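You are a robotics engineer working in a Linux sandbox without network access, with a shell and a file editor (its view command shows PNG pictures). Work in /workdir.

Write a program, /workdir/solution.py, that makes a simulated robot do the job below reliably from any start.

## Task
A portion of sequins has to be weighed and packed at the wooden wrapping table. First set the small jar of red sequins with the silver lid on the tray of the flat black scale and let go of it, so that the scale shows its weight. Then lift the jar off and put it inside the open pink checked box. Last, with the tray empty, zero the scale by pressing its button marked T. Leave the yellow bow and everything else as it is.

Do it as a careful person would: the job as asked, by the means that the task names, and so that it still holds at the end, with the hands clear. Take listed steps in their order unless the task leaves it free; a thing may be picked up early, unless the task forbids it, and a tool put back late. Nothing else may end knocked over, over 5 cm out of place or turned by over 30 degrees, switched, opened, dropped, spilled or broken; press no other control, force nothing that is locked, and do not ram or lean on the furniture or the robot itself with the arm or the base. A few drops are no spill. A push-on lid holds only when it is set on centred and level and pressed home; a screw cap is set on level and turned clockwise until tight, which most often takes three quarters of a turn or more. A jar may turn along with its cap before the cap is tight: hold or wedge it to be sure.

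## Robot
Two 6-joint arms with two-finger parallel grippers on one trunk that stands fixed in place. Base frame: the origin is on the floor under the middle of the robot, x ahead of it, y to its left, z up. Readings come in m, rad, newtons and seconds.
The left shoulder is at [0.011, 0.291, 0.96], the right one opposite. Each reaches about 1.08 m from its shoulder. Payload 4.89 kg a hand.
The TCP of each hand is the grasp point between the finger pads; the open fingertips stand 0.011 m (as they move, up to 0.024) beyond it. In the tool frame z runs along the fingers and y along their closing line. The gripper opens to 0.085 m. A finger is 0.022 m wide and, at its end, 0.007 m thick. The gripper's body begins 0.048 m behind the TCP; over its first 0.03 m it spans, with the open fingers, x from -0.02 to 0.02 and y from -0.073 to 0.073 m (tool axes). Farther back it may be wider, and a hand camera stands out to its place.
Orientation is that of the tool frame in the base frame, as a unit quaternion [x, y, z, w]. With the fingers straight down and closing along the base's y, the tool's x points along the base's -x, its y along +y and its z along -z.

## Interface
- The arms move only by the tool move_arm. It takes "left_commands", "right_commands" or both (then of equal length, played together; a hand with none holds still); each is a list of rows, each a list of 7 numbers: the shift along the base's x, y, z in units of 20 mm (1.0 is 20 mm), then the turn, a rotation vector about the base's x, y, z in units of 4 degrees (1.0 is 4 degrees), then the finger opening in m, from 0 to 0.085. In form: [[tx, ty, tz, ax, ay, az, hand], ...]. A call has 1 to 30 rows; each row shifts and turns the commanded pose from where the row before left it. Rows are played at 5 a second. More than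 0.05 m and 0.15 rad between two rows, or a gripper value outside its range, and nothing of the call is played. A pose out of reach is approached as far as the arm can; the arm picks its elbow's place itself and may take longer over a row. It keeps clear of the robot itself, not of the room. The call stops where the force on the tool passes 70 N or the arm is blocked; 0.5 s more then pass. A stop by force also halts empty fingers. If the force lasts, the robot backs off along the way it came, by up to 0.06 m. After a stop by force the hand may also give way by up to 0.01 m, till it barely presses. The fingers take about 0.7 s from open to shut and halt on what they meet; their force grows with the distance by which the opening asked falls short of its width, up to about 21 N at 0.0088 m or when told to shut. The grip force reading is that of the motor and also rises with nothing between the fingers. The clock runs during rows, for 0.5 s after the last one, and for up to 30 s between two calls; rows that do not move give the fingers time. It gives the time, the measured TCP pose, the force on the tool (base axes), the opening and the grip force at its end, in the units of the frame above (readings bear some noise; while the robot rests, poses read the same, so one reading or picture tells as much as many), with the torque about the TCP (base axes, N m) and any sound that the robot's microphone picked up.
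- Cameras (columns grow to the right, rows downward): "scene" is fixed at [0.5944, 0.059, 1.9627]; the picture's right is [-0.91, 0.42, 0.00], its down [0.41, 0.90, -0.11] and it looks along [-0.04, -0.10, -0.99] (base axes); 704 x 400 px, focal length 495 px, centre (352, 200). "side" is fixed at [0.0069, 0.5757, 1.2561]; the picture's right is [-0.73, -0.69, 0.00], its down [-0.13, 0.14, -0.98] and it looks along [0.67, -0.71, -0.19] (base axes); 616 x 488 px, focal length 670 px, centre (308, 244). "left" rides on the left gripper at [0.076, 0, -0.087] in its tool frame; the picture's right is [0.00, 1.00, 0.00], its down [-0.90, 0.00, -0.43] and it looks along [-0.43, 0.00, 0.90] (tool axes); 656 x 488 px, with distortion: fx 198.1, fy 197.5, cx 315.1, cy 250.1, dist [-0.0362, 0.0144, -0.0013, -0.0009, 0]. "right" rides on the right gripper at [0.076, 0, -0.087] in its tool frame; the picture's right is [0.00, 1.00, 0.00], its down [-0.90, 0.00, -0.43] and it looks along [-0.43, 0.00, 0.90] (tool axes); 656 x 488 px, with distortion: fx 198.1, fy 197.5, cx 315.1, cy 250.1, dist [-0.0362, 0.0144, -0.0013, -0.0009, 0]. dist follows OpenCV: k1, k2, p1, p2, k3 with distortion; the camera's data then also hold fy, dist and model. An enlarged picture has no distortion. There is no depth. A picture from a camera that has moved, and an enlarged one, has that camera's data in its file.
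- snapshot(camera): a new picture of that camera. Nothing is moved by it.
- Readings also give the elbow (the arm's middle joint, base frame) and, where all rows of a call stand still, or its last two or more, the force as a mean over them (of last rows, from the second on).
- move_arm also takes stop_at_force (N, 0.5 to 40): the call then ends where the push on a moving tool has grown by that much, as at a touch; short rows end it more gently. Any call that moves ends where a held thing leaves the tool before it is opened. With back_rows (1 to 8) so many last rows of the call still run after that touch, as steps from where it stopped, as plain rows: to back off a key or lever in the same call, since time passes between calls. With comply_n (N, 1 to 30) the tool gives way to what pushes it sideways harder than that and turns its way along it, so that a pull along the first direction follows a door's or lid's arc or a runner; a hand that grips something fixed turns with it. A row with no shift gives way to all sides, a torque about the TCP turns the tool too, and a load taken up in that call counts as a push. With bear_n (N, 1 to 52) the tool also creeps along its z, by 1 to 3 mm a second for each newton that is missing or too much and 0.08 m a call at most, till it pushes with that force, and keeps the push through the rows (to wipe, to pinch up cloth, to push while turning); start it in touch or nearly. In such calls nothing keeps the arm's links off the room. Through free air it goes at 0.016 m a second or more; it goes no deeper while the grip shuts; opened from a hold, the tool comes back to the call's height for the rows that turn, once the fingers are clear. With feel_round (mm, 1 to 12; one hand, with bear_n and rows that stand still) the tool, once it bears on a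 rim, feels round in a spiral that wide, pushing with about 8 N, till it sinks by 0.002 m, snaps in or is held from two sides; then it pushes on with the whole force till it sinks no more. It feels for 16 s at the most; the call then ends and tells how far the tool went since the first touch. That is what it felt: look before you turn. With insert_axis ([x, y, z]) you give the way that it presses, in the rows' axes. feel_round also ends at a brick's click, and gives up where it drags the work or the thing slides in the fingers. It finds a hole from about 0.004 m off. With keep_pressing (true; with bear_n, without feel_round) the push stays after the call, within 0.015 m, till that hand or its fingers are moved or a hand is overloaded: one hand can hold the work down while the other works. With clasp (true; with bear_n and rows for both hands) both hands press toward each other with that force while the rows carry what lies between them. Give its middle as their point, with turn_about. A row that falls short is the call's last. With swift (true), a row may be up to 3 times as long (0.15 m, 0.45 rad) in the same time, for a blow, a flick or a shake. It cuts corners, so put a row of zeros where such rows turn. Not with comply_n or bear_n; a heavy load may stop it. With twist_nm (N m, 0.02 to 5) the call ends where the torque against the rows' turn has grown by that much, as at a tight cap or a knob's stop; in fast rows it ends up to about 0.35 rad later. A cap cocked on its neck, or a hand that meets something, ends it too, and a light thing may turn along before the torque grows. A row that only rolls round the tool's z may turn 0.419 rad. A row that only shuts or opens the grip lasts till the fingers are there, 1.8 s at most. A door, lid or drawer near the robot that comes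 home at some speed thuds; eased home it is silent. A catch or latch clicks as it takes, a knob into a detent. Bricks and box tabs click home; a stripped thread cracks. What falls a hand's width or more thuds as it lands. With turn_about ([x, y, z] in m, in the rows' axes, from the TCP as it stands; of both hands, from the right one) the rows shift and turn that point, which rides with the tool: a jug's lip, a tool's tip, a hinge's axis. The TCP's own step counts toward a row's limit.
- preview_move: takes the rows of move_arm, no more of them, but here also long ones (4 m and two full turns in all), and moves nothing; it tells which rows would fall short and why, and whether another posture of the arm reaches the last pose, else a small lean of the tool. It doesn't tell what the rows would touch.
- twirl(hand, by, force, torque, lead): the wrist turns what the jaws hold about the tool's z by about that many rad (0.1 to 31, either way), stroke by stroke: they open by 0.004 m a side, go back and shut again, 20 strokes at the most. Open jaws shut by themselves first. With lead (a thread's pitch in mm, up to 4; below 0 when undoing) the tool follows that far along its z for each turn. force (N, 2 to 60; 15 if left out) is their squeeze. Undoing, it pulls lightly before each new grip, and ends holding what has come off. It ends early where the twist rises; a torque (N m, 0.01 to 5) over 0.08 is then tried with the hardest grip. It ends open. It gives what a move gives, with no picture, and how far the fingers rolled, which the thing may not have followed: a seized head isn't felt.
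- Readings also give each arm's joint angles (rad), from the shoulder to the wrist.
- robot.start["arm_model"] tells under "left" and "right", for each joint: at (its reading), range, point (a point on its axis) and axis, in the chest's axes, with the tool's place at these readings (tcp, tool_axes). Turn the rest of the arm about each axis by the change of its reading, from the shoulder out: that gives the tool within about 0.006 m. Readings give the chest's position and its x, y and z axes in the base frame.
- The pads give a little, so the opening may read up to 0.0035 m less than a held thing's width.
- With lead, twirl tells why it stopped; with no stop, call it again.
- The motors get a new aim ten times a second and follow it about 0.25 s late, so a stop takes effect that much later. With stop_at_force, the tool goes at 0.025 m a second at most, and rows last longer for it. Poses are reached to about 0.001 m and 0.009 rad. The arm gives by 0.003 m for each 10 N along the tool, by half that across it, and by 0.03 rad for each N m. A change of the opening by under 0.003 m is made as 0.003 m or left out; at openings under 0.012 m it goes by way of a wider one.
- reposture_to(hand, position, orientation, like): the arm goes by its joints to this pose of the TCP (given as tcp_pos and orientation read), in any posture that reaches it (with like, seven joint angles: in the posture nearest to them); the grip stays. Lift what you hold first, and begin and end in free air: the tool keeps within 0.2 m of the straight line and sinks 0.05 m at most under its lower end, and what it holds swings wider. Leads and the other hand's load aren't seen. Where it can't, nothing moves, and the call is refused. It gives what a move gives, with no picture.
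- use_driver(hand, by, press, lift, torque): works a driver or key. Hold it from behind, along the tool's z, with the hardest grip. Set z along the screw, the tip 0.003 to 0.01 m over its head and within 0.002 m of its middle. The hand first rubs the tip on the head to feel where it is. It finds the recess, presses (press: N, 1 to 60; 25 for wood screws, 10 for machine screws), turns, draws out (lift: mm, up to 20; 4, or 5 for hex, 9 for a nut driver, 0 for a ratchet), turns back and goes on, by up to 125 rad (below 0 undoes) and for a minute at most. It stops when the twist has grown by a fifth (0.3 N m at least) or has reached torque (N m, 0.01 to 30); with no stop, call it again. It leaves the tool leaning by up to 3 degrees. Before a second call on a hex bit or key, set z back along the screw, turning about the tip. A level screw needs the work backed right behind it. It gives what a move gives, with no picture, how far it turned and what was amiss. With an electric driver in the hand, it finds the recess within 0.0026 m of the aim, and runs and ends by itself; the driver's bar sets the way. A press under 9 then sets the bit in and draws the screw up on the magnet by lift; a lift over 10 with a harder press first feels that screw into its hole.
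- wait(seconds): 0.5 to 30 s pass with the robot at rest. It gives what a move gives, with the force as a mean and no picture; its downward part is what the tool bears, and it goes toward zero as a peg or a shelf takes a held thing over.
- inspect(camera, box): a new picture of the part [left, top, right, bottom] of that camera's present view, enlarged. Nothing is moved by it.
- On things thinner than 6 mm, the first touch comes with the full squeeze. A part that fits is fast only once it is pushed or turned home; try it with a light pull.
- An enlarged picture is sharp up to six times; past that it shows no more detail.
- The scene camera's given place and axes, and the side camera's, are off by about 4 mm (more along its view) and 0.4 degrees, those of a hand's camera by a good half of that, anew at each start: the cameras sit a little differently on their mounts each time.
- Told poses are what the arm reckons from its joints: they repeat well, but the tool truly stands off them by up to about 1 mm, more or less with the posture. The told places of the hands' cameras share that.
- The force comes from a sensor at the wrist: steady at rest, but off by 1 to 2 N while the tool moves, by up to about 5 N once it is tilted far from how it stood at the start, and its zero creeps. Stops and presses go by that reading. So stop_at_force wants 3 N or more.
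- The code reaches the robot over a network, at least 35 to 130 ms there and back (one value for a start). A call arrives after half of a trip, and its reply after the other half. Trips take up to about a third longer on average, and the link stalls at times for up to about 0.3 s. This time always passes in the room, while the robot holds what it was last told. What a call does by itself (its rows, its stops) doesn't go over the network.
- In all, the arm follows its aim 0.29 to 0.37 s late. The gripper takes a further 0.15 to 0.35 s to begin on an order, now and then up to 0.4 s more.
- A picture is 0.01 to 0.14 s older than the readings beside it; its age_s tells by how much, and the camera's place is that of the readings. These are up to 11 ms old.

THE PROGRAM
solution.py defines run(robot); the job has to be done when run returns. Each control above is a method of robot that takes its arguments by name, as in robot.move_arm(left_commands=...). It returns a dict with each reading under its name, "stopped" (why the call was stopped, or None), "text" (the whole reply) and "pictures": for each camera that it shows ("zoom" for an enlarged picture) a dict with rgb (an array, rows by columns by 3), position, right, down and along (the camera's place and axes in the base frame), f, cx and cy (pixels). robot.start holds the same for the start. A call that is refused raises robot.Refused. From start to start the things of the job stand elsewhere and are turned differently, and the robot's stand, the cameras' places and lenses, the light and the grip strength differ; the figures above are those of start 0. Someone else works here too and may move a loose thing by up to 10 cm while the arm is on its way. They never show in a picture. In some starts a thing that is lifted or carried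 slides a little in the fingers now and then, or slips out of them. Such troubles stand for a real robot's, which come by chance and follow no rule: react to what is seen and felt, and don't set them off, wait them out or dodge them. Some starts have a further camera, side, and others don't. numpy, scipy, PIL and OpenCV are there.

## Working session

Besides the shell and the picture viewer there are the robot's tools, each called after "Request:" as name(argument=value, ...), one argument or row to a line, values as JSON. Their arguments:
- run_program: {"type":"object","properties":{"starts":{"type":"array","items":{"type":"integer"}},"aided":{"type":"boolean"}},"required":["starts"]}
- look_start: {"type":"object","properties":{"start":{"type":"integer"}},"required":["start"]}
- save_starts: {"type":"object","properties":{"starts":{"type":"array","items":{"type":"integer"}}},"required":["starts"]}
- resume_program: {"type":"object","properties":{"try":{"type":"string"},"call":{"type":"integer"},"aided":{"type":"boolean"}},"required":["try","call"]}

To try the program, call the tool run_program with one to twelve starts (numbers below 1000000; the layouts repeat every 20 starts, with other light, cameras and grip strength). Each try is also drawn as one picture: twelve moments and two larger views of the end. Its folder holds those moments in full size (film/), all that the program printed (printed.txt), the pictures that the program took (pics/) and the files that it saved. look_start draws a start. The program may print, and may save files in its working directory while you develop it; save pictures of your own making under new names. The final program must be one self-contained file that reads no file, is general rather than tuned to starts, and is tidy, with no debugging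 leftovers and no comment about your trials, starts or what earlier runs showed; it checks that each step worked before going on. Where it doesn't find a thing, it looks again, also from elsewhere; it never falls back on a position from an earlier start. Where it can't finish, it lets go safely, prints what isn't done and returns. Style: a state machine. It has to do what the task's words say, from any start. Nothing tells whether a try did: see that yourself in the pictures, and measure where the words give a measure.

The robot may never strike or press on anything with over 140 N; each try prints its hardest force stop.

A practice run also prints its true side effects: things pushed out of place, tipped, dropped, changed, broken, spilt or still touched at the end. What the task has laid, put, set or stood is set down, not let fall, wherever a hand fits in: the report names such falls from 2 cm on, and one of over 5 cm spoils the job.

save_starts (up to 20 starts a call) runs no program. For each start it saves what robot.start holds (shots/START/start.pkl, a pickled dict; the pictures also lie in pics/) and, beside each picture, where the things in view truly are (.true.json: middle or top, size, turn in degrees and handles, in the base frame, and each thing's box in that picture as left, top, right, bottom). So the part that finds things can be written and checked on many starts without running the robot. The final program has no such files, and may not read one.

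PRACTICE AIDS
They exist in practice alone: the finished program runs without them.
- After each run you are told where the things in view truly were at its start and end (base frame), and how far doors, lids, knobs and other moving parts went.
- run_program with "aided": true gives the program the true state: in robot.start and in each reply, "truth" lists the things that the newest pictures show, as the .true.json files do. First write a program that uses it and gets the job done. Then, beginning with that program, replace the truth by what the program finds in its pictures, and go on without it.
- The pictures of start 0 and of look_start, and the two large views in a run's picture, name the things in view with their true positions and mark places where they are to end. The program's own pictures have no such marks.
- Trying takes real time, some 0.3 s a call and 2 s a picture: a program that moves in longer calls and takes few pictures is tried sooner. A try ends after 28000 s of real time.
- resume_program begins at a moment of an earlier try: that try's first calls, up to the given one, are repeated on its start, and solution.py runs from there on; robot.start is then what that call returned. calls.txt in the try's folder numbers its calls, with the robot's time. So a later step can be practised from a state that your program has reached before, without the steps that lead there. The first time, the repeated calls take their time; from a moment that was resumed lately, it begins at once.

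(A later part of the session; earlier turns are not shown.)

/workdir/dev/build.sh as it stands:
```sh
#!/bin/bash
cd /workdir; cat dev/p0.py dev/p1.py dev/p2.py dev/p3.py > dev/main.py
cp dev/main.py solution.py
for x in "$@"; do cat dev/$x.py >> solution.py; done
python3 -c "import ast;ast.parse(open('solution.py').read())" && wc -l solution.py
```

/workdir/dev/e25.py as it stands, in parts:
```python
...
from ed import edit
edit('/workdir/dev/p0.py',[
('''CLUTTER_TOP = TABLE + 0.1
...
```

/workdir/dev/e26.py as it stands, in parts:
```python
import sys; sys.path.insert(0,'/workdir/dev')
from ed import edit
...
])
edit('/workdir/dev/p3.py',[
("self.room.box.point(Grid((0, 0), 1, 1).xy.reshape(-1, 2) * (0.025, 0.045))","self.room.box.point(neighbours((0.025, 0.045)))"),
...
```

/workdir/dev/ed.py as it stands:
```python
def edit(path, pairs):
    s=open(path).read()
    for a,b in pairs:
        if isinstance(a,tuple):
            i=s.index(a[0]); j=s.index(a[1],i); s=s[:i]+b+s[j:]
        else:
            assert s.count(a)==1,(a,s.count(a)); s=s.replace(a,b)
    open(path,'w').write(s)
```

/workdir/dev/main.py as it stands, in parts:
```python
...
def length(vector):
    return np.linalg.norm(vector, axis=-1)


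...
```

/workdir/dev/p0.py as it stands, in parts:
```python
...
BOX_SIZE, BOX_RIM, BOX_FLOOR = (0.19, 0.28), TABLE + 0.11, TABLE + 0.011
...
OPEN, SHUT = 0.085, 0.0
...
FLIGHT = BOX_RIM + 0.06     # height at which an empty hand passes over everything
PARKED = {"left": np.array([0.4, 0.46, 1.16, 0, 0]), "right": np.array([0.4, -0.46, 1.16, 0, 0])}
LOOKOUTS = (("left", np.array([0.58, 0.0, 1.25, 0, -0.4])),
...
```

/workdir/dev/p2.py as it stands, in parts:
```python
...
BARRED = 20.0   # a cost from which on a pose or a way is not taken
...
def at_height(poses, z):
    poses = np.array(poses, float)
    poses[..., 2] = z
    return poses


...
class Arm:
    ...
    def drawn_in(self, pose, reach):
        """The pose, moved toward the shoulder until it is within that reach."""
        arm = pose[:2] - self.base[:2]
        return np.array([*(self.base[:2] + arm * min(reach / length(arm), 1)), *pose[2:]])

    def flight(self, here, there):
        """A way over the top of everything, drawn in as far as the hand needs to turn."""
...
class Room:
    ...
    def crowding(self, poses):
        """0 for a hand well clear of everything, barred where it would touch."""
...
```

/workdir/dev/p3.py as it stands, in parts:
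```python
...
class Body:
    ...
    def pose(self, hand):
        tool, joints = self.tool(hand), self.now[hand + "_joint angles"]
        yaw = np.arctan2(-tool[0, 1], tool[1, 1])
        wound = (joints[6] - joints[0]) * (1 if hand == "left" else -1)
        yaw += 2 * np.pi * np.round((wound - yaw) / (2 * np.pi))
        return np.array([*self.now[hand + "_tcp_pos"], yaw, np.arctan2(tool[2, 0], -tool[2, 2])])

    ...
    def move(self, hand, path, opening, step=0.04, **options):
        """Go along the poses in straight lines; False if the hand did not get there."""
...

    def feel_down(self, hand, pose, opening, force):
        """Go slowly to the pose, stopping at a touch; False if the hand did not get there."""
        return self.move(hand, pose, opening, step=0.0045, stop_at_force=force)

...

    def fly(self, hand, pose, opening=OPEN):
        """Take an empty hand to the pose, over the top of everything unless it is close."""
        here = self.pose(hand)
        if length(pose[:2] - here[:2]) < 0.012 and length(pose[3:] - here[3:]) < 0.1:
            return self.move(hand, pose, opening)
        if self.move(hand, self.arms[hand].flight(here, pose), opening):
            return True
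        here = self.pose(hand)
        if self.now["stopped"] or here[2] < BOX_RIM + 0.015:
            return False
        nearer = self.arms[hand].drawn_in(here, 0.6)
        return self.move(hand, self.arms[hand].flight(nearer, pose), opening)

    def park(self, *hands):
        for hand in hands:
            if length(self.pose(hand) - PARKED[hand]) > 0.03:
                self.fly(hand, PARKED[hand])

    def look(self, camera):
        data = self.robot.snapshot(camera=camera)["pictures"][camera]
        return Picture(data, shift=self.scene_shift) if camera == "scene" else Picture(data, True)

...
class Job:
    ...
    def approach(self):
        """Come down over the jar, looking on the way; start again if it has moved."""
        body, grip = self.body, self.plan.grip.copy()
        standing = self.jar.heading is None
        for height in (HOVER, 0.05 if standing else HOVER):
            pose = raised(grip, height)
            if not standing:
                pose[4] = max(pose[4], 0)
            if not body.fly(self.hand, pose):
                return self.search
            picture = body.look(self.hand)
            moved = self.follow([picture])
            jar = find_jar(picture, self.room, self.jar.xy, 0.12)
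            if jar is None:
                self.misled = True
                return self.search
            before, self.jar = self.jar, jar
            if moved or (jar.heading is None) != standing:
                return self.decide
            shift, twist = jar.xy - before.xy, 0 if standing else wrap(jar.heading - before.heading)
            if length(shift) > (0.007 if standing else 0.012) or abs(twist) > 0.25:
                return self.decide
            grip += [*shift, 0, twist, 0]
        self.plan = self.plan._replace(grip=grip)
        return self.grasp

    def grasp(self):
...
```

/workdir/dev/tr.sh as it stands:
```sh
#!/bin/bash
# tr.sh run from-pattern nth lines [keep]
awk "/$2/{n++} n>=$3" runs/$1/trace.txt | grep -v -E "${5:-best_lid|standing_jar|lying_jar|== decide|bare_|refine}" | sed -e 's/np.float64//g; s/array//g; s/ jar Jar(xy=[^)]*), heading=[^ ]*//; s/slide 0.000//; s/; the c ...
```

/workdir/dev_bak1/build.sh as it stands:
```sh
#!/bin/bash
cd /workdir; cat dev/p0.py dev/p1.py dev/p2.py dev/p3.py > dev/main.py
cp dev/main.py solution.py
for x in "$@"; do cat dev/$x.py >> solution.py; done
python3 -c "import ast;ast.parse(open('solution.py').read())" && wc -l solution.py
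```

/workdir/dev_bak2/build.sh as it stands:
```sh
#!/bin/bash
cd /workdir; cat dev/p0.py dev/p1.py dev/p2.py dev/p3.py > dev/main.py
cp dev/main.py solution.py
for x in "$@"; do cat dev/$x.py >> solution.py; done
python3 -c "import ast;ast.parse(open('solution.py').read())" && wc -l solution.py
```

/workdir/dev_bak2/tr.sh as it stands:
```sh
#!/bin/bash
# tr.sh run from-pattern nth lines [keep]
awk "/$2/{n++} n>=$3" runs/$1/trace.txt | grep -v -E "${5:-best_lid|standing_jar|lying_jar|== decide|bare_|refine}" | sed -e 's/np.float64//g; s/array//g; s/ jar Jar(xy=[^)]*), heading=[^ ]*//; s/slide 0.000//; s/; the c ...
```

Request:
run_program(
  starts=[71,76,21],
  aided=true,
)

```text
start 71: the program ran to its end; ended at 272 s after 167 calls; force stops 1, the hardest at 70 N; side effects: none; picture: runs/013_start71/film.png
truly, at the start (base frame, m): sequin jar middle [0.587, 0.132, 0.912], turned 25.0 degrees; postal scale pan top [0.768, 0.27, 0.898], turned -90.0 degrees; bow box middle [0.67, -0.179, 0.935], turned 159.0 degrees; postal scale tare button middle [0.664, 0.215, 0.899], slid to -0.0 (shut 0.0, open 0.002)
truly, at the end (base frame, m): sequin jar middle [0.664, -0.178, 0.923], turned -104.0 degrees; postal scale pan top [0.768, 0.27, 0.898], turned -90.0 degrees; bow box middle [0.67, -0.18, 0.935], turned 159.0 degrees; postal scale tare button middle [0.664, 0.215, 0.899], slid to -0.0 (shut 0.0, open 0.002); glue stick middle [0.61, 0.44, 0.928], turned 90.0 degrees; wooden plaque middle [0.58, -0.5, 0.889], turned 90.0 degrees; paint bottle middle [0.404, -0.807, 1.249], turned 179.0 degrees; paint bottle middle [0.463, -0.802, 1.249], turned 179.0 degrees; brush glass middle [0.65, 0.58, 0.926], turned 90.0 degrees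; paint bottle middle [0.304, -0.811, 1.249], turned 174.0 degrees; lid middle [0.63, 0.7, 0.979], turned 90.0 degrees; paint bottle middle [0.518, -0.811, 1.249], turned -173.0 degrees; paint bottle middle [0.252, -0.804, 1.249], turned 179.0 degrees; paint bottle middle [0.207, -0.807, 1.249], turned 174.0 degrees; paste jar middle [0.63, 0.7, 0.931], turned 90.0 degrees; paint bottle middle [0.623, -0.809, 1.249], turned 173.0 degrees
truly, parts that move: postal scale tare button slides from 0 (shut) to 2 (open) mm: -0 at the start, -0 to 1.5 on the way, -0 at the end; chains drawer slides from 0 (shut) to 105 (open) mm: -0 at the start, -0 to -0 on the way, -0 at the end; corks drawer slides from 0 (shut) to 105 (open) mm: 0 at the start, 0 to 0 on the way, 0 at the end; bumpers drawer slides from 0 (shut) to 105 (open) mm: 0 at the start, 0 to 0 on the way, 0 at the end; rivets drawer slides from 0 (shut) to 105 (open) mm: 0 at the start, 0 to 0 on the way, 0 at the end; springs drawer slides from 0 (shut) to 105 (open) mm: -0 at the start, -0 to -0 on the way, -0 at the end; bulbs drawer slides from 0 (shut) to 105 (open) mm: 0 at the start, 0 to 0 on the way, 0 at the end; clips drawer slides from 0 (shut) to 105 (open) mm: 0 at the start, 0 to 0 on the way, 0 at the end
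Jar weighed and packed, scale zeroed.
sur sea app app gra wit appL gra car set wit wei app gra wit appL gra wit appL gra car set wit appL gra car set wit app gra car set wit tar fin

start 76: the program ran to its end; ended at 300 s after 139 calls; force stops 0; side effects: sequin jar x on the floor; picture: runs/013_start76/film.png
truly, at the start (base frame, m): sequin jar middle [0.78, -0.06, 0.912], turned 155.0 degrees; postal scale pan top [0.768, 0.22, 0.898], turned -90.0 degrees; bow box middle [0.727, -0.305, 0.935], turned 17.0 degrees; postal scale tare button middle [0.664, 0.165, 0.899], slid to -0.0 (shut 0.0, open 0.002); glue stick middle [0.61, 0.39, 0.928], turned 90.0 degrees
truly, at the end (base frame, m): sequin jar middle [0.351, -0.121, 0.023], turned -17.0 degrees; postal scale pan top [0.768, 0.22, 0.898], turned -90.0 degrees; bow box middle [0.727, -0.305, 0.935], turned 17.0 degrees; postal scale tare button middle [0.664, 0.165, 0.899], slid to -0.0 (shut 0.0, open 0.002); glue stick middle [0.61, 0.39, 0.928], turned 90.0 degrees; wooden plaque middle [0.58, -0.55, 0.889], turned 90.0 degrees; lid middle [0.63, 0.65, 0.979], turned 90.0 degrees; brush glass middle [0.65, 0.53, 0.926], turned 90.0 degrees; paste jar middle [0.63, 0.65, 0.931], turned 90.0 degrees; paint bottle middle [0.404, -0.857, 1.249], turned 179.0 degrees; paint bottle middle [0.464, -0.852, 1.249], turned 179.0 degrees; paint bottle middle [0.304, -0.861, 1.249], turned 174.0 degrees; paint bottle middle [0.518, -0.861, 1.249], turned -173.0 degrees; paint bottle middle [0.252, -0.854, 1.249], turned 179.0 degrees
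truly, parts that move: postal scale tare button slides from 0 (shut) to 2 (open) mm: -0 at the start, -0 to -0 on the way, -0 at the end; spare keys drawer slides from 0 (shut) to 105 (open) mm: 0 at the start, 0 to 0 on the way, 0 at the end; staples drawer slides from 0 (shut) to 105 (open) mm: 0 at the start, 0 to 0 on the way, 0 at the end; hearts drawer slides from 0 (shut) to 105 (open) mm: -0 at the start, -0 to -0 on the way, -0 at the end; pom poms drawer slides from 0 (shut) to 105 (open) mm: 0 at the start, 0 to 0 on the way, 0 at the end; screw eyes drawer slides from 0 (shut) to 105 (open) mm: 0 at the start, 0 to 0 on the way, 0 at the end; rivets drawer slides from 0 (shut) to 105 (open) mm: 0 at the start, 0 to 0 on the way, 0 at the end; clips drawer slides from 0 (shut) to 105 (open) mm: 0 at the start, 0 to 0 on the way, 0 at the end
Stopping: too many attempts at 'search'
Not done: weighing the jar, packing the jar, zeroing the scale
sur sea app app gra wit sea sea sea sea sea sea sea sea sea sea sea

start 21: the program ran to its end; ended at 171 s after 118 calls; force stops 0; side effects: sequin jar x was dropped, not set down; sequin jar was let fall 15 cm into its place; picture: runs/013_start21/film.png
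truly, at the start (base frame, m): sequin jar middle [0.585, -0.073, 0.912], turned 24.0 degrees; postal scale pan top [0.768, 0.17, 0.898], turned -90.0 degrees; bow box middle [0.655, -0.291, 0.935], turned 48.0 degrees; postal scale tare button middle [0.664, 0.115, 0.899], slid to -0.0 (shut 0.0, open 0.002); envelope middle [0.657, -0.293, 0.889], turned 47.0 degrees; envelope middle [0.657, -0.287, 0.885], turned 48.0 degrees
truly, at the end (base frame, m): sequin jar middle [0.713, -0.394, 0.906], turned 138.0 degrees; postal scale pan top [0.768, 0.17, 0.898], turned -90.0 degrees; bow box middle [0.655, -0.291, 0.935], turned 48.0 degrees; postal scale tare button middle [0.664, 0.115, 0.899], slid to -0.0 (shut 0.0, open 0.002); lid middle [0.63, 0.6, 0.979], turned 90.0 degrees; glue stick middle [0.61, 0.34, 0.928], turned 90.0 degrees; brush glass middle [0.65, 0.48, 0.926], turned 90.0 degrees; wooden plaque middle [0.58, -0.6, 0.889], turned 90.0 degrees; paste jar middle [0.63, 0.6, 0.931], turned 90.0 degrees; envelope middle [0.657, -0.293, 0.889], turned 47.0 degrees; envelope middle [0.657, -0.287, 0.885], turned 48.0 degrees
truly, parts that move: postal scale tare button slides from 0 (shut) to 2 (open) mm: -0 at the start, -0 to 1.6 on the way, -0 at the end; rivets drawer slides from 0 (shut) to 105 (open) mm: 0 at the start, 0 to 0 on the way, 0 at the end; clips drawer slides from 0 (shut) to 105 (open) mm: 0 at the start, 0 to 0 on the way, 0 at the end; spare keys drawer slides from 0 (shut) to 105 (open) mm: 0 at the start, 0 to 0 on the way, 0 at the end; staples drawer slides from 0 (shut) to 105 (open) mm: 0 at the start, 0 to 0 on the way, 0 at the end; knobs drawer slides from 0 (shut) to 105 (open) mm: 0 at the start, 0 to 0 on the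 way, 0 at the end; pegs drawer slides from 0 (shut) to 105 (open) mm: 0 at the start, 0 to 0 on the way, 0 at the end; dowels drawer slides from 0 (shut) to 105 (open) mm: 0 at the start, 0 to 0 on the way, 0 at the end
Stopping: no hand can take the jar without touching something else
Not done: packing the jar
sur sea app app gra wit appL gra car set wit app gra car set wit wei app gra wit pee pee pee tar fin sea
```

```bash
cd /workdir && dev/tr.sh 013_start71 "TIP" 2 32 "best_lid|bare_|refine|standing_jar|lying_jar 0.00|== decide" | cut -c1-230; grep -n "STOP\|stopped" runs/013_start71/trace.txt | cut -c1-260 | head
```

```text
   TIP at [ 0.661 -0.262  1.065 -1.863 -0.6  ]
   #60 t=105.3 l n=24 p=[0.6613, -0.2622, 1.0645] op=0.0484 F=[0.1, 0.1, -0.3] ([0.661, -0.266, 1.062], 46)  
   #61 t=107.1 l n=2 p=[0.6614, -0.2621, 1.0642] op=0.0853 F=[0.0, -0.7, -0.3] ([0.658, -0.279, 0.912], 80) thud 
   #62 t=108.1 l n=1 p=[0.6616, -0.262, 1.0702] op=0.0853 F=[0.6, -0.6, -0.9] ([0.658, -0.279, 0.912], 80)  
   #63 t=109.5 l n=6 p=[0.6594, -0.2608, 1.0694] op=0.0853 F=[0.3, -0.5, 0.0] ([0.658, -0.279, 0.912], 80)  
   #65 t=114.6 l n=20 p=[0.6272, -0.2246, 1.0485] op=0.0853 F=[0.9, -0.6, -0.8] ([0.658, -0.279, 0.912], 80)  
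   #66 t=118.5 l n=15 p=[0.6276, -0.2238, 1.0492] op=0.0853 F=[-0.2, -0.7, -0.2] ([0.658, -0.279, 0.912], 80)  
== withdraw  
   #67 t=119.6 l n=2 p=[0.6274, -0.2234, 1.0502] op=0.0853 F=[0.2, -0.2, 0.0] ([0.658, -0.279, 0.912], 80)  
   #68 t=120.6 l n=1 p=[0.6274, -0.2234, 1.0502] op=0.0853 F=[-0.2, -0.4, 0.0] ([0.658, -0.279, 0.912], 80)  
       lying_jar 0.71 [ 0.655 -0.282] 100
       lying_jar 0.02 [ 0.589 -0.208] 275
       lying_jar 0.02 [ 0.581 -0.243] 55
       route to [ 0.758 -0.375  0.934 -1.222  1.187] zmax 1.082 n=18 strain 0.0
   #70 t=126.8 l n=20 p=[0.3993, 0.46, 1.1601] op=0.0853 F=[0.4, -0.5, -0.5] ([0.658, -0.279, 0.912], 80)  
== approach  Plan(cost=(9.085149526817647), hand='right', grip=([ 0.655, -0.282,  0.92 , -1.396, -0.384]), goal=([ 0.758, -0.375,  0.912, -1.222,  1.187]))
   #71 t=130.7 r n=15 p=[0.6557, -0.2826, 1.0101] op=0.0853 F=[-0.2, 0.3, 0.4] ([0.658, -0.279, 0.912], 80)  
       lying_jar 0.96 [ 0.66  -0.283] 105
       lying_jar -0.00 [ 0.549 -0.174] 0
   #73 t=132.3 r n=1 p=[0.6599, -0.2827, 1.0095] op=0.0853 F=[-0.3, 0.1, 0.0] ([0.658, -0.279, 0.912], 80)  
       lying_jar 0.93 [ 0.661 -0.283] 105
       lying_jar -0.00 [ 0.584 -0.175] 0
== grasp  
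   #75 t=135.8 r n=9 p=[0.661, -0.2835, 0.9954] op=0.0855 F=[-0.4, 2.0, 3.7] ([0.658, -0.279, 0.912], 80)  STOP 9 (right hand): the force on the tool passed its limit at 70 N (the reading
== withdraw  
   #76 t=137.0 r n=2 p=[0.6609, -0.2835, 0.9962] op=0.0855 F=[-0.1, 0.8, 2.3] ([0.658, -0.279, 0.912], 80)  
   #77 t=138.1 r n=2 p=[0.6604, -0.2834, 1.017] op=0.0853 F=[-0.5, 0.2, -0.2] ([0.658, -0.279, 0.912], 80)  
       lying_jar 0.91 [ 0.66  -0.283] 105
       lying_jar 0.01 [ 0.611 -0.187] 50
       lying_jar -0.00 [ 0.567 -0.22 ] 0
       route to [ 0.609  0.125  0.934 -2.094  0.593] zmax 1.082 n=42 strain 0.0
   #79 t=143.1 r n=13 p=[0.4, -0.4609, 1.1604] op=0.0853 F=[-0.6, 0.7, 0.2] ([0.658, -0.279, 0.912], 80)  
60:   #41 move t=73.8 l n=8 p=[0.7586, 0.2507, 0.9321] op=0.0489 F=[-0.5, 0.0, 0.9] ([0.76, 0.258, 0.93], 0)  stopped in row 7 (left hand): the force on the tool changed by as much as was asked; the c
111:   #75 move t=135.8 r n=9 p=[0.661, -0.2835, 0.9954] op=0.0855 F=[-0.4, 2.0, 3.7] ([0.658, -0.279, 0.912], 80)  stopped in row 9 (right hand): the force on the tool passed its limit at 70 N (the reading
146:   #102 move t=178.8 l n=7 p=[0.6085, 0.1247, 0.9163] op=0.0484 F=[0.7, -1.1, 0.6] ([0.611, 0.129, 0.909], 80)  stopped in row 6 (left hand): the force on the tool changed by as much as was asked; the c
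171:   #120 move t=210.8 l n=7 p=[0.6086, 0.125, 0.912] op=0.0489 F=[1.0, 0.2, 0.0] ([0.606, 0.12, 0.912], 0)  stopped in row 7 (left hand): the force on the tool changed by as much as was asked; the c
203:   #147 move t=248.7 l n=7 p=[0.6655, -0.1814, 0.927] op=0.0489 F=[1.0, -0.5, 1.4] ([0.664, -0.178, 0.923], 0)  stopped in row 6 (left hand): the force on the tool changed by as much as was asked; the c
216:   #159 move t=264.0 l n=6 p=[0.6632, 0.2147, 0.9223] op=0.0 F=[0.9, -0.1, 1.8] ([0.664, -0.178, 0.923], 0) click stopped in row 6 (left hand): the force on the tool changed by as much as was asked; the c
```

```bash
cd /workdir && cat > dev/e27.py <<'EOF'
import sys; sys.path.insert(0,'/workdir/dev')
from ed import edit
edit('/workdir/dev/p3.py',[
(("    def fly(self, hand, pose, opening=OPEN):","    def park("),
'''    def fly(self, hand, pose, opening=OPEN):
        """Take an empty hand over the top of everything to the pose, feeling the last of the way."""
        here = self.pose(hand)
        if length(pose[:2] - here[:2]) > 0.012 or length(pose[3:] - here[3:]) > 0.1:
            if pose[2] > OVER_RIM:
                return self.cross(hand, pose, opening)
            if not self.cross(hand, at_height(pose, OVER_RIM), opening):
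                return False
        return self.feel_way(hand, pose, opening, 6)

    def cross(self, hand, pose, opening):
        """Go to the pose by the upper way; where that falls short, once more nearer the shoulder."""
        arm = self.arms[hand]
        if self.move(hand, arm.flight(self.pose(hand), pose), opening):
            return True
        here = self.pose(hand)
        if self.now["stopped"] or here[2] < OVER_RIM - 0.01:
            return False
        return self.move(hand, arm.flight(arm.drawn_in(here, 0.6), pose), opening)

'''),
('''            grip += [*shift, 0, twist, 0]
''','''            grip += [*shift, 0, twist, 0]
            if self.room.crowding(grip) > BARRED:
                return self.decide
'''),
])
s=open('/workdir/dev/p3.py').read().replace('feel_down','feel_way'); open('/workdir/dev/p3.py','w').write(s)
edit('/workdir/dev/p0.py',[
('''PARKED = {''','''OVER_RIM = BOX_RIM + 0.025  # height below which it goes slowly and stops at a touch
PARKED = {'''),
])
EOF
python3 dev/e27.py && dev/build.sh wrap tip && sed -n '/def approach/,/def carry/p' dev/p3.py
```

```text
1350 solution.py
    def approach(self):
        """Come down over the jar, looking on the way; start again if it has moved."""
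        body, grip = self.body, self.plan.grip.copy()
        standing = self.jar.heading is None
        for height in (HOVER, 0.05 if standing else HOVER):
            pose = raised(grip, height)
            if not standing:
                pose[4] = max(pose[4], 0)
            if not body.fly(self.hand, pose):
                return self.search
            picture = body.look(self.hand)
            moved = self.follow([picture])
            jar = find_jar(picture, self.room, self.jar.xy, 0.12)
            if jar is None:
                self.misled = True
                return self.search
            before, self.jar = self.jar, jar
            if moved or (jar.heading is None) != standing:
                return self.decide
            shift, twist = jar.xy - before.xy, 0 if standing else wrap(jar.heading - before.heading)
            if length(shift) > (0.007 if standing else 0.012) or abs(twist) > 0.25:
                return self.decide
            grip += [*shift, 0, twist, 0]
            if self.room.crowding(grip) > BARRED:
                return self.decide
        self.plan = self.plan._replace(grip=grip)
        return self.grasp

    def grasp(self):
        """Lower the open fingers round the jar and shut them."""
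        body, hand, grip = self.body, self.hand, self.plan.grip
        standing = self.jar.heading is None
        if not (body.fly(hand, raised(grip, 0.05)) and body.feel_way(hand, grip, OPEN, 6)):
            return self.withdraw
        sightings = [best_lid(body.look(hand), grip, 0.035, self.lid_heights(-0.01))] if standing else []
        if any(sure > SURE and length(lid[:2] - grip[:2]) > 0.01 for sure, lid in sightings):
            return self.withdraw
        self.placed = False
        body.fingers(hand, SHUT)
        widths = (0.048,) if standing else (0.048, JAR_HEIGHT)
        if min(abs(body.opening(hand) - width) for width in widths) > 0.005:
            return self.withdraw
        self.holding, self.slide, self.early = True, 0.0, False
        if standing:
            sightings.append(best_lid(body.look(hand), grip, 0.009, self.lid_heights(-0.01)))
            tops = [lid[2] - body.pose(hand)[2] for sure, lid in sightings if sure > SURE]
            self.lid_height = max(tops, default=JAR_HEIGHT - STANDING_GRIP)
        return self.carry

    def carry(self):
```

Request:
run_program(
  starts=[71,79,82],
  aided=true,
)

```text
start 71: the program ran to its end; ended at 270 s after 166 calls; force stops 0; side effects: none; picture: runs/014_start71/film.png
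truly, at the start (base frame, m): sequin jar middle [0.587, 0.132, 0.912], turned 25.0 degrees; postal scale pan top [0.768, 0.27, 0.898], turned -90.0 degrees; bow box middle [0.67, -0.179, 0.935], turned 159.0 degrees; postal scale tare button middle [0.664, 0.215, 0.899], slid to -0.0 (shut 0.0, open 0.002)
truly, at the end (base frame, m): sequin jar middle [0.666, -0.179, 0.923], turned -104.0 degrees; postal scale pan top [0.768, 0.27, 0.898], turned -90.0 degrees; bow box middle [0.67, -0.18, 0.935], turned 159.0 degrees; postal scale tare button middle [0.664, 0.215, 0.899], slid to -0.0 (shut 0.0, open 0.002); glue stick middle [0.61, 0.44, 0.928], turned 90.0 degrees; wooden plaque middle [0.58, -0.5, 0.889], turned 90.0 degrees; paint bottle middle [0.404, -0.807, 1.249], turned 179.0 degrees; paint bottle middle [0.463, -0.802, 1.249], turned 179.0 degrees; brush glass middle [0.65, 0.58, 0.926], turned 90.0 degrees; paint bottle middle [0.304, -0.811, 1.249], turned 174.0 degrees; lid middle [0.63, 0.7, 0.979], turned 90.0 degrees; paint bottle middle [0.518, -0.811, 1.249], turned -173.0 degrees; paint bottle middle [0.252, -0.804, 1.249], turned 179.0 degrees; paint bottle middle [0.207, -0.807, 1.249], turned 174.0 degrees; paste jar middle [0.63, 0.7, 0.931], turned 90.0 degrees; paint bottle middle [0.623, -0.809, 1.249], turned 173.0 degrees
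truly, parts that move: postal scale tare button slides from 0 (shut) to 2 (open) mm: -0 at the start, -0 to 1.6 on the way, -0 at the end; chains drawer slides from 0 (shut) to 105 (open) mm: -0 at the start, -0 to -0 on the way, -0 at the end; corks drawer slides from 0 (shut) to 105 (open) mm: 0 at the start, 0 to 0 on the way, 0 at the end; bumpers drawer slides from 0 (shut) to 105 (open) mm: 0 at the start, 0 to 0 on the way, 0 at the end; rivets drawer slides from 0 (shut) to 105 (open) mm: 0 at the start, 0 to 0 on the way, 0 at the end; springs drawer slides from 0 (shut) to 105 (open) mm: -0 at the start, -0 to -0 on the way, -0 at the end; bulbs drawer slides from 0 (shut) to 105 (open) mm: 0 at the start, 0 to 0 on the way, 0 at the end; clips drawer slides from 0 (shut) to 105 (open) mm: 0 at the start, 0 to 0 on the way, 0 at the end
Jar weighed and packed, scale zeroed.
sur sea app app gra wit appL gra car set wit wei app gra wit appL gra car set wit appL gra car set wit app gra car set wit tar fin

start 79: the program ran to its end; ended at 257 s after 172 calls; force stops 0; side effects: sequin jar x was dropped, not set down; sequin jar was let fall 13 cm into its place; picture: runs/014_start79/film.png
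truly, at the start (base frame, m): sequin jar middle [0.623, 0.064, 0.912], turned -122.0 degrees; postal scale pan top [0.768, 0.22, 0.898], turned -90.0 degrees; bow box middle [0.631, -0.139, 0.935], turned -9.0 degrees; postal scale tare button middle [0.664, 0.165, 0.899], slid to -0.0 (shut 0.0, open 0.002); glue stick middle [0.61, 0.39, 0.928], turned 90.0 degrees
truly, at the end (base frame, m): sequin jar middle [0.632, -0.138, 0.923], turned 3.0 degrees; postal scale pan top [0.768, 0.22, 0.898], turned -90.0 degrees; bow box middle [0.631, -0.139, 0.935], turned -9.0 degrees; postal scale tare button middle [0.664, 0.165, 0.899], slid to -0.0 (shut 0.0, open 0.002); glue stick middle [0.61, 0.39, 0.928], turned 90.0 degrees; wooden plaque middle [0.58, -0.55, 0.889], turned 90.0 degrees; lid middle [0.63, 0.65, 0.979], turned 90.0 degrees; brush glass middle [0.65, 0.53, 0.926], turned 90.0 degrees; paste jar middle [0.63, 0.65, 0.931], turned 90.0 degrees; paint bottle middle [0.404, -0.857, 1.249], turned 179.0 degrees; paint bottle middle [0.463, -0.852, 1.249], turned 179.0 degrees; paint bottle middle [0.304, -0.861, 1.249], turned 174.0 degrees; paint bottle middle [0.518, -0.861, 1.249], turned -173.0 degrees; paint bottle middle [0.252, -0.854, 1.249], turned 179.0 degrees
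truly, parts that move: postal scale tare button slides from 0 (shut) to 2 (open) mm: -0 at the start, -0 to 1.8 on the way, -0 at the end; pegs drawer slides from 0 (shut) to 105 (open) mm: 0 at the start, 0 to 0 on the way, 0 at the end; chains drawer slides from 0 (shut) to 105 (open) mm: -0 at the start, -0 to -0 on the way, -0 at the end; rivets drawer slides from 0 (shut) to 105 (open) mm: 0 at the start, 0 to 0 on the way, 0 at the end; dowels drawer slides from 0 (shut) to 105 (open) mm: 0 at the start, 0 to 0 on the way, 0 at the end; corks drawer slides from 0 (shut) to 105 (open) mm: 0 at the start, 0 to 0 on the way, 0 at the end; bumpers drawer slides from 0 (shut) to 105 (open) mm: 0 at the start, 0 to 0 on the way, 0 at the end; bulbs drawer slides from 0 (shut) to 105 (open) mm: 0 at the start, 0 to 0 on the way, 0 at the end
Jar weighed and packed, scale zeroed.
sur sea app app gra wit appL gra car set wit wei app gra wit appL gra car set car set wit appL gra car set wit app gra car set wit tar fin

start 82: the program ran to its end; ended at 249 s after 170 calls; force stops 0; side effects: none; picture: runs/014_start82/film.png
truly, at the start (base frame, m): sequin jar middle [0.591, 0.145, 0.912], turned -107.0 degrees; postal scale pan top [0.768, 0.22, 0.898], turned -90.0 degrees; bow box middle [0.682, -0.287, 0.935], turned 147.0 degrees; postal scale tare button middle [0.664, 0.165, 0.899], slid to -0.0 (shut 0.0, open 0.002); glue stick middle [0.61, 0.39, 0.928], turned 90.0 degrees; brush glass middle [0.65, 0.53, 0.926], turned 90.0 degrees; postal scale middle [0.75, 0.22, 0.889], turned -90.0 degrees; lid middle [0.63, 0.65, 0.979], turned 90.0 degrees; art brush middle [0.79, 0.47, 0.885], turned 100.0 degrees; paste jar middle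 [0.63, 0.65, 0.931], turned 90.0 degrees
truly, at the end (base frame, m): sequin jar middle [0.687, -0.284, 0.923], turned 8.0 degrees; postal scale pan top [0.768, 0.22, 0.898], turned -90.0 degrees; bow box middle [0.682, -0.287, 0.935], turned 147.0 degrees; postal scale tare button middle [0.664, 0.165, 0.899], slid to -0.0 (shut 0.0, open 0.002); glue stick middle [0.61, 0.39, 0.928], turned 90.0 degrees; wooden plaque middle [0.58, -0.55, 0.889], turned 90.0 degrees; lid middle [0.63, 0.65, 0.979], turned 90.0 degrees; brush glass middle [0.65, 0.53, 0.926], turned 90.0 degrees; paste jar middle [0.63, 0.65, 0.931], turned 90.0 degrees; envelope middle [0.678, -0.286, 0.885], turned 148.0 degrees; paint bottle middle [0.518, -0.861, 1.249], turned -173.0 degrees; envelope middle [0.684, -0.284, 0.889], turned 146.0 degrees
truly, parts that move: postal scale tare button slides from 0 (shut) to 2 (open) mm: -0 at the start, -0 to 1.7 on the way, -0 at the end; pegs drawer slides from 0 (shut) to 105 (open) mm: 0 at the start, 0 to 0 on the way, 0 at the end; chains drawer slides from 0 (shut) to 105 (open) mm: -0 at the start, -0 to -0 on the way, -0 at the end; rivets drawer slides from 0 (shut) to 105 (open) mm: 0 at the start, 0 to 0 on the way, 0 at the end; dowels drawer slides from 0 (shut) to 105 (open) mm: 0 at the start, 0 to 0 on the way, 0 at the end; corks drawer slides from 0 (shut) to 105 (open) mm: 0 at the start, 0 to 0 on the way, 0 at the end; hinges drawer slides from 0 (shut) to 105 (open) mm: -0 at the start, -0 to -0 on the way, -0 at the end; bulbs drawer slides from 0 (shut) to 105 (open) mm: 0 at the start, 0 to 0 on the way, 0 at the end
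Jar weighed and packed, scale zeroed.
sur sea app app app gra wit appL gra car set wit wei app gra wit appL gra car set car set wit appL gra car set wit app gra car set wit tar fin
```

```bash
cd /workdir && for s in 014_start79 014_start82; do echo "-- $s"; awk '/TIP/{n++} n>=2' runs/$s/trace.txt | grep -E "thud|STOP|stopped|TIP|== (carry|set_down)" | sed -e 's/np.float64//g; s/array//g; s/ jar Jar(xy=[^)]*), heading=[^ ]*//; s/slide 0.000//; s/; the c.*//; s/stopped in row/STOP/; s/the force on the tool changed.*/force/; s/ move t=/ t=/; s/ F=\[[^]]*\]//' | cut -c1-150 | head -16; done; for s in 010_start23 010_start25 010_start29 012_start62 012_start64 012_start66 012_start73 014_start71; do echo $s $(awk '/TIP/{n++} n>=2' runs/$s/trace.txt | grep -m1 thud | grep -o '(\[.*)') end $(grep -o '(\[.*)' runs/$s/trace.txt | grep -v stopped | tail -1); done
```

```text
-- 014_start79
   TIP at [ 0.635 -0.195  1.065 -1.394 -0.6  ]
   #62 t=107.8 l n=2 p=[0.635, -0.1948, 1.0653] op=0.0851 ([0.615, -0.157, 0.914], 90) thud 
== carry  
== set_down  
   #97 t=154.0 l n=7 p=[0.7152, 0.2, 0.9501] op=0.064 ([0.718, 0.199, 0.922], 90)  STOP 3 (left hand): force
== carry  
== set_down  
   #102 t=156.6 l n=7 p=[0.7153, 0.2002, 0.9502] op=0.064 ([0.718, 0.199, 0.922], 90)  STOP 3 (left hand): force
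== carry  
== set_down  
   #120 t=186.1 l n=7 p=[0.715, 0.2001, 0.9313] op=0.0488 ([0.713, 0.196, 0.93], 0)  STOP 7 (left hand): force
== carry  
== set_down  
   #151 t=230.2 l n=7 p=[0.6322, -0.1381, 0.9289] op=0.0488 ([0.632, -0.138, 0.923], 0)  STOP 6 (left hand): force
   #164 t=248.4 l n=6 p=[0.6653, 0.1652, 0.9226] op=0.0 ([0.632, -0.138, 0.923], 0) click STOP 6 (left hand): force
-- 014_start82
   TIP at [ 0.763 -0.282  1.065 -1.942 -0.6  ]
== carry  
== set_down  
   #96 t=151.9 r n=8 p=[0.6164, 0.025, 0.9347] op=0.0641 ([0.618, 0.028, 0.903], 90)  STOP 2 (right hand): force
== carry  
== set_down  
   #101 t=154.2 r n=8 p=[0.6165, 0.0252, 0.9348] op=0.0641 ([0.618, 0.028, 0.903], 90)  STOP 2 (right hand): force
== carry  
== set_down  
   #120 t=185.8 r n=7 p=[0.616, 0.0247, 0.9119] op=0.0487 ([0.612, 0.027, 0.912], 0)  STOP 7 (right hand): force
== carry  
== set_down  
   #148 t=224.4 r n=7 p=[0.6878, -0.2837, 0.929] op=0.0487 ([0.687, -0.284, 0.923], 0)  STOP 6 (right hand): force
   #162 t=241.6 l n=6 p=[0.6664, 0.165, 0.9225] op=0.0 ([0.687, -0.284, 0.923], 0) click STOP 6 (left hand): force
010_start23 ([0.736, -0.228, 0.914], 90) end ([ 0.709, -0.16 ]), heading=None)
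010_start25 end ([ 0.665, -0.258]), heading=None)
010_start29 ([0.669, -0.102, 0.914], 90) end ([ 0.644, -0.16 ]), heading=None)
012_start62 ([0.643, -0.251, 0.914], 90) end ([ 0.685, -0.284]), heading=None)
012_start64 end ([ 0.777, -0.272]), heading=None)
012_start66 ([0.794, 0.103, 0.903], 90) thud stopped in row 13 (left hand) end ([ 0.676, -0.121]), heading=None)
012_start73 ([0.654, -0.227, 0.914], 90) end ([ 0.684, -0.294]), heading=None)
014_start71 ([0.649, -0.281, 0.912], 80) end ([ 0.666, -0.181]), heading=None)
```

```bash
cd /workdir && for s in 014_start82 014_start79; do awk '/TIP/{n++} n>=2' runs/$s/trace.txt | awk '/== grasp/{m++} m==1' | grep -E "#|== (carry|set_down)" | sed -e 's/np.float64//g; s/array//g; s/ jar Jar(xy=[^)]*), heading=[^ ]*//; s/slide 0.000//; s/; the c.*//; s/stopped in row/STOP/; s/the force on the tool changed.*/force/; s/ move t=[0-9.]*//; s/ F=\[[^]]*\]//' | cut -c1-120 | head -13; done
```

```text
   #79 r n=9 p=[0.7297, -0.2212, 0.9708] op=0.0853 ([0.726, -0.221, 0.914], 90)  
   #80 r n=12 p=[0.7296, -0.2213, 0.9204] op=0.0853 ([0.726, -0.221, 0.914], 90)  
   #81 r n=2 p=[0.7296, -0.2212, 0.9207] op=0.0641 ([0.729, -0.223, 0.914], 90)  
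== carry  
   #82 r n=7 p=[0.7292, -0.2209, 1.0817] op=0.0641 ([0.728, -0.223, 1.075], 90)  
   #85 r n=16 p=[0.7642, -0.1133, 0.9463] op=0.0641 ([0.763, -0.115, 0.934], 90)  
   #87 r n=6 p=[0.7546, -0.065, 0.9346] op=0.0641 ([0.75, -0.066, 0.903], 90)  
   #89 r n=9 p=[0.7162, -0.0206, 0.9348] op=0.0641 ([0.713, -0.019, 0.903], 90)  
   #91 r n=12 p=[0.6625, 0.0098, 0.9348] op=0.0641 ([0.662, 0.014, 0.903], 90)  
   #93 r n=8 p=[0.6169, 0.0248, 0.9347] op=0.0641 ([0.618, 0.028, 0.903], 90)  
== set_down  
   #96 r n=8 p=[0.6164, 0.025, 0.9347] op=0.0641 ([0.618, 0.028, 0.903], 90)  STOP 2 (right hand): force
   #98 r n=1 p=[0.6164, 0.025, 0.9351] op=0.0641 ([0.618, 0.028, 0.904], 89)  
   #75 l n=9 p=[0.6188, -0.1566, 0.9705] op=0.0851 ([0.615, -0.157, 0.914], 90)  
   #76 l n=12 p=[0.619, -0.1564, 0.9198] op=0.0851 ([0.615, -0.157, 0.914], 90)  
   #77 l n=2 p=[0.6191, -0.1565, 0.9199] op=0.064 ([0.616, -0.157, 0.914], 90)  
== carry  
   #78 l n=7 p=[0.6188, -0.1571, 1.0817] op=0.064 ([0.615, -0.158, 1.056], 89)  
   #81 l n=17 p=[0.6917, 0.0327, 1.0822] op=0.064 ([0.692, 0.03, 1.054], 90)  
   #84 l n=5 p=[0.6943, 0.044, 0.959] op=0.064 ([0.695, 0.041, 0.931], 90)  
   #86 l n=4 p=[0.7046, 0.0883, 0.9522] op=0.064 ([0.706, 0.086, 0.924], 90)  
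   #88 l n=2 p=[0.708, 0.1111, 0.9518] op=0.064 ([0.709, 0.109, 0.924], 90)  
   #90 l n=2 p=[0.7101, 0.1332, 0.9523] op=0.064 ([0.712, 0.131, 0.924], 90)  
   #92 l n=5 p=[0.7148, 0.1882, 0.9517] op=0.064 ([0.717, 0.187, 0.923], 90)  
   #94 l n=1 p=[0.7154, 0.2, 0.9522] op=0.064 ([0.718, 0.199, 0.924], 90)  
== set_down  
```

```bash
cd /workdir && dev/build.sh && cp solution.py dev/clean_v1.py && awk 'length>105{print FNR": "length}' solution.py; grep -n -i -E "open\(|pickle|truth|debug|start [0-9]|trial" solution.py; tail -5 solution.py
```

```text
1250 solution.py
416:        trials = place + step * np.vstack([np.diag([1, 1, 8]), -np.diag([1, 1, 8])])
417:        gain, trial = strongest((score(trial) - best, trial) for trial in trials)
419:            best, place = best + gain, trial
            print("Could not take the hands away:", reason)


def run(robot):
    Job(robot).run()
```

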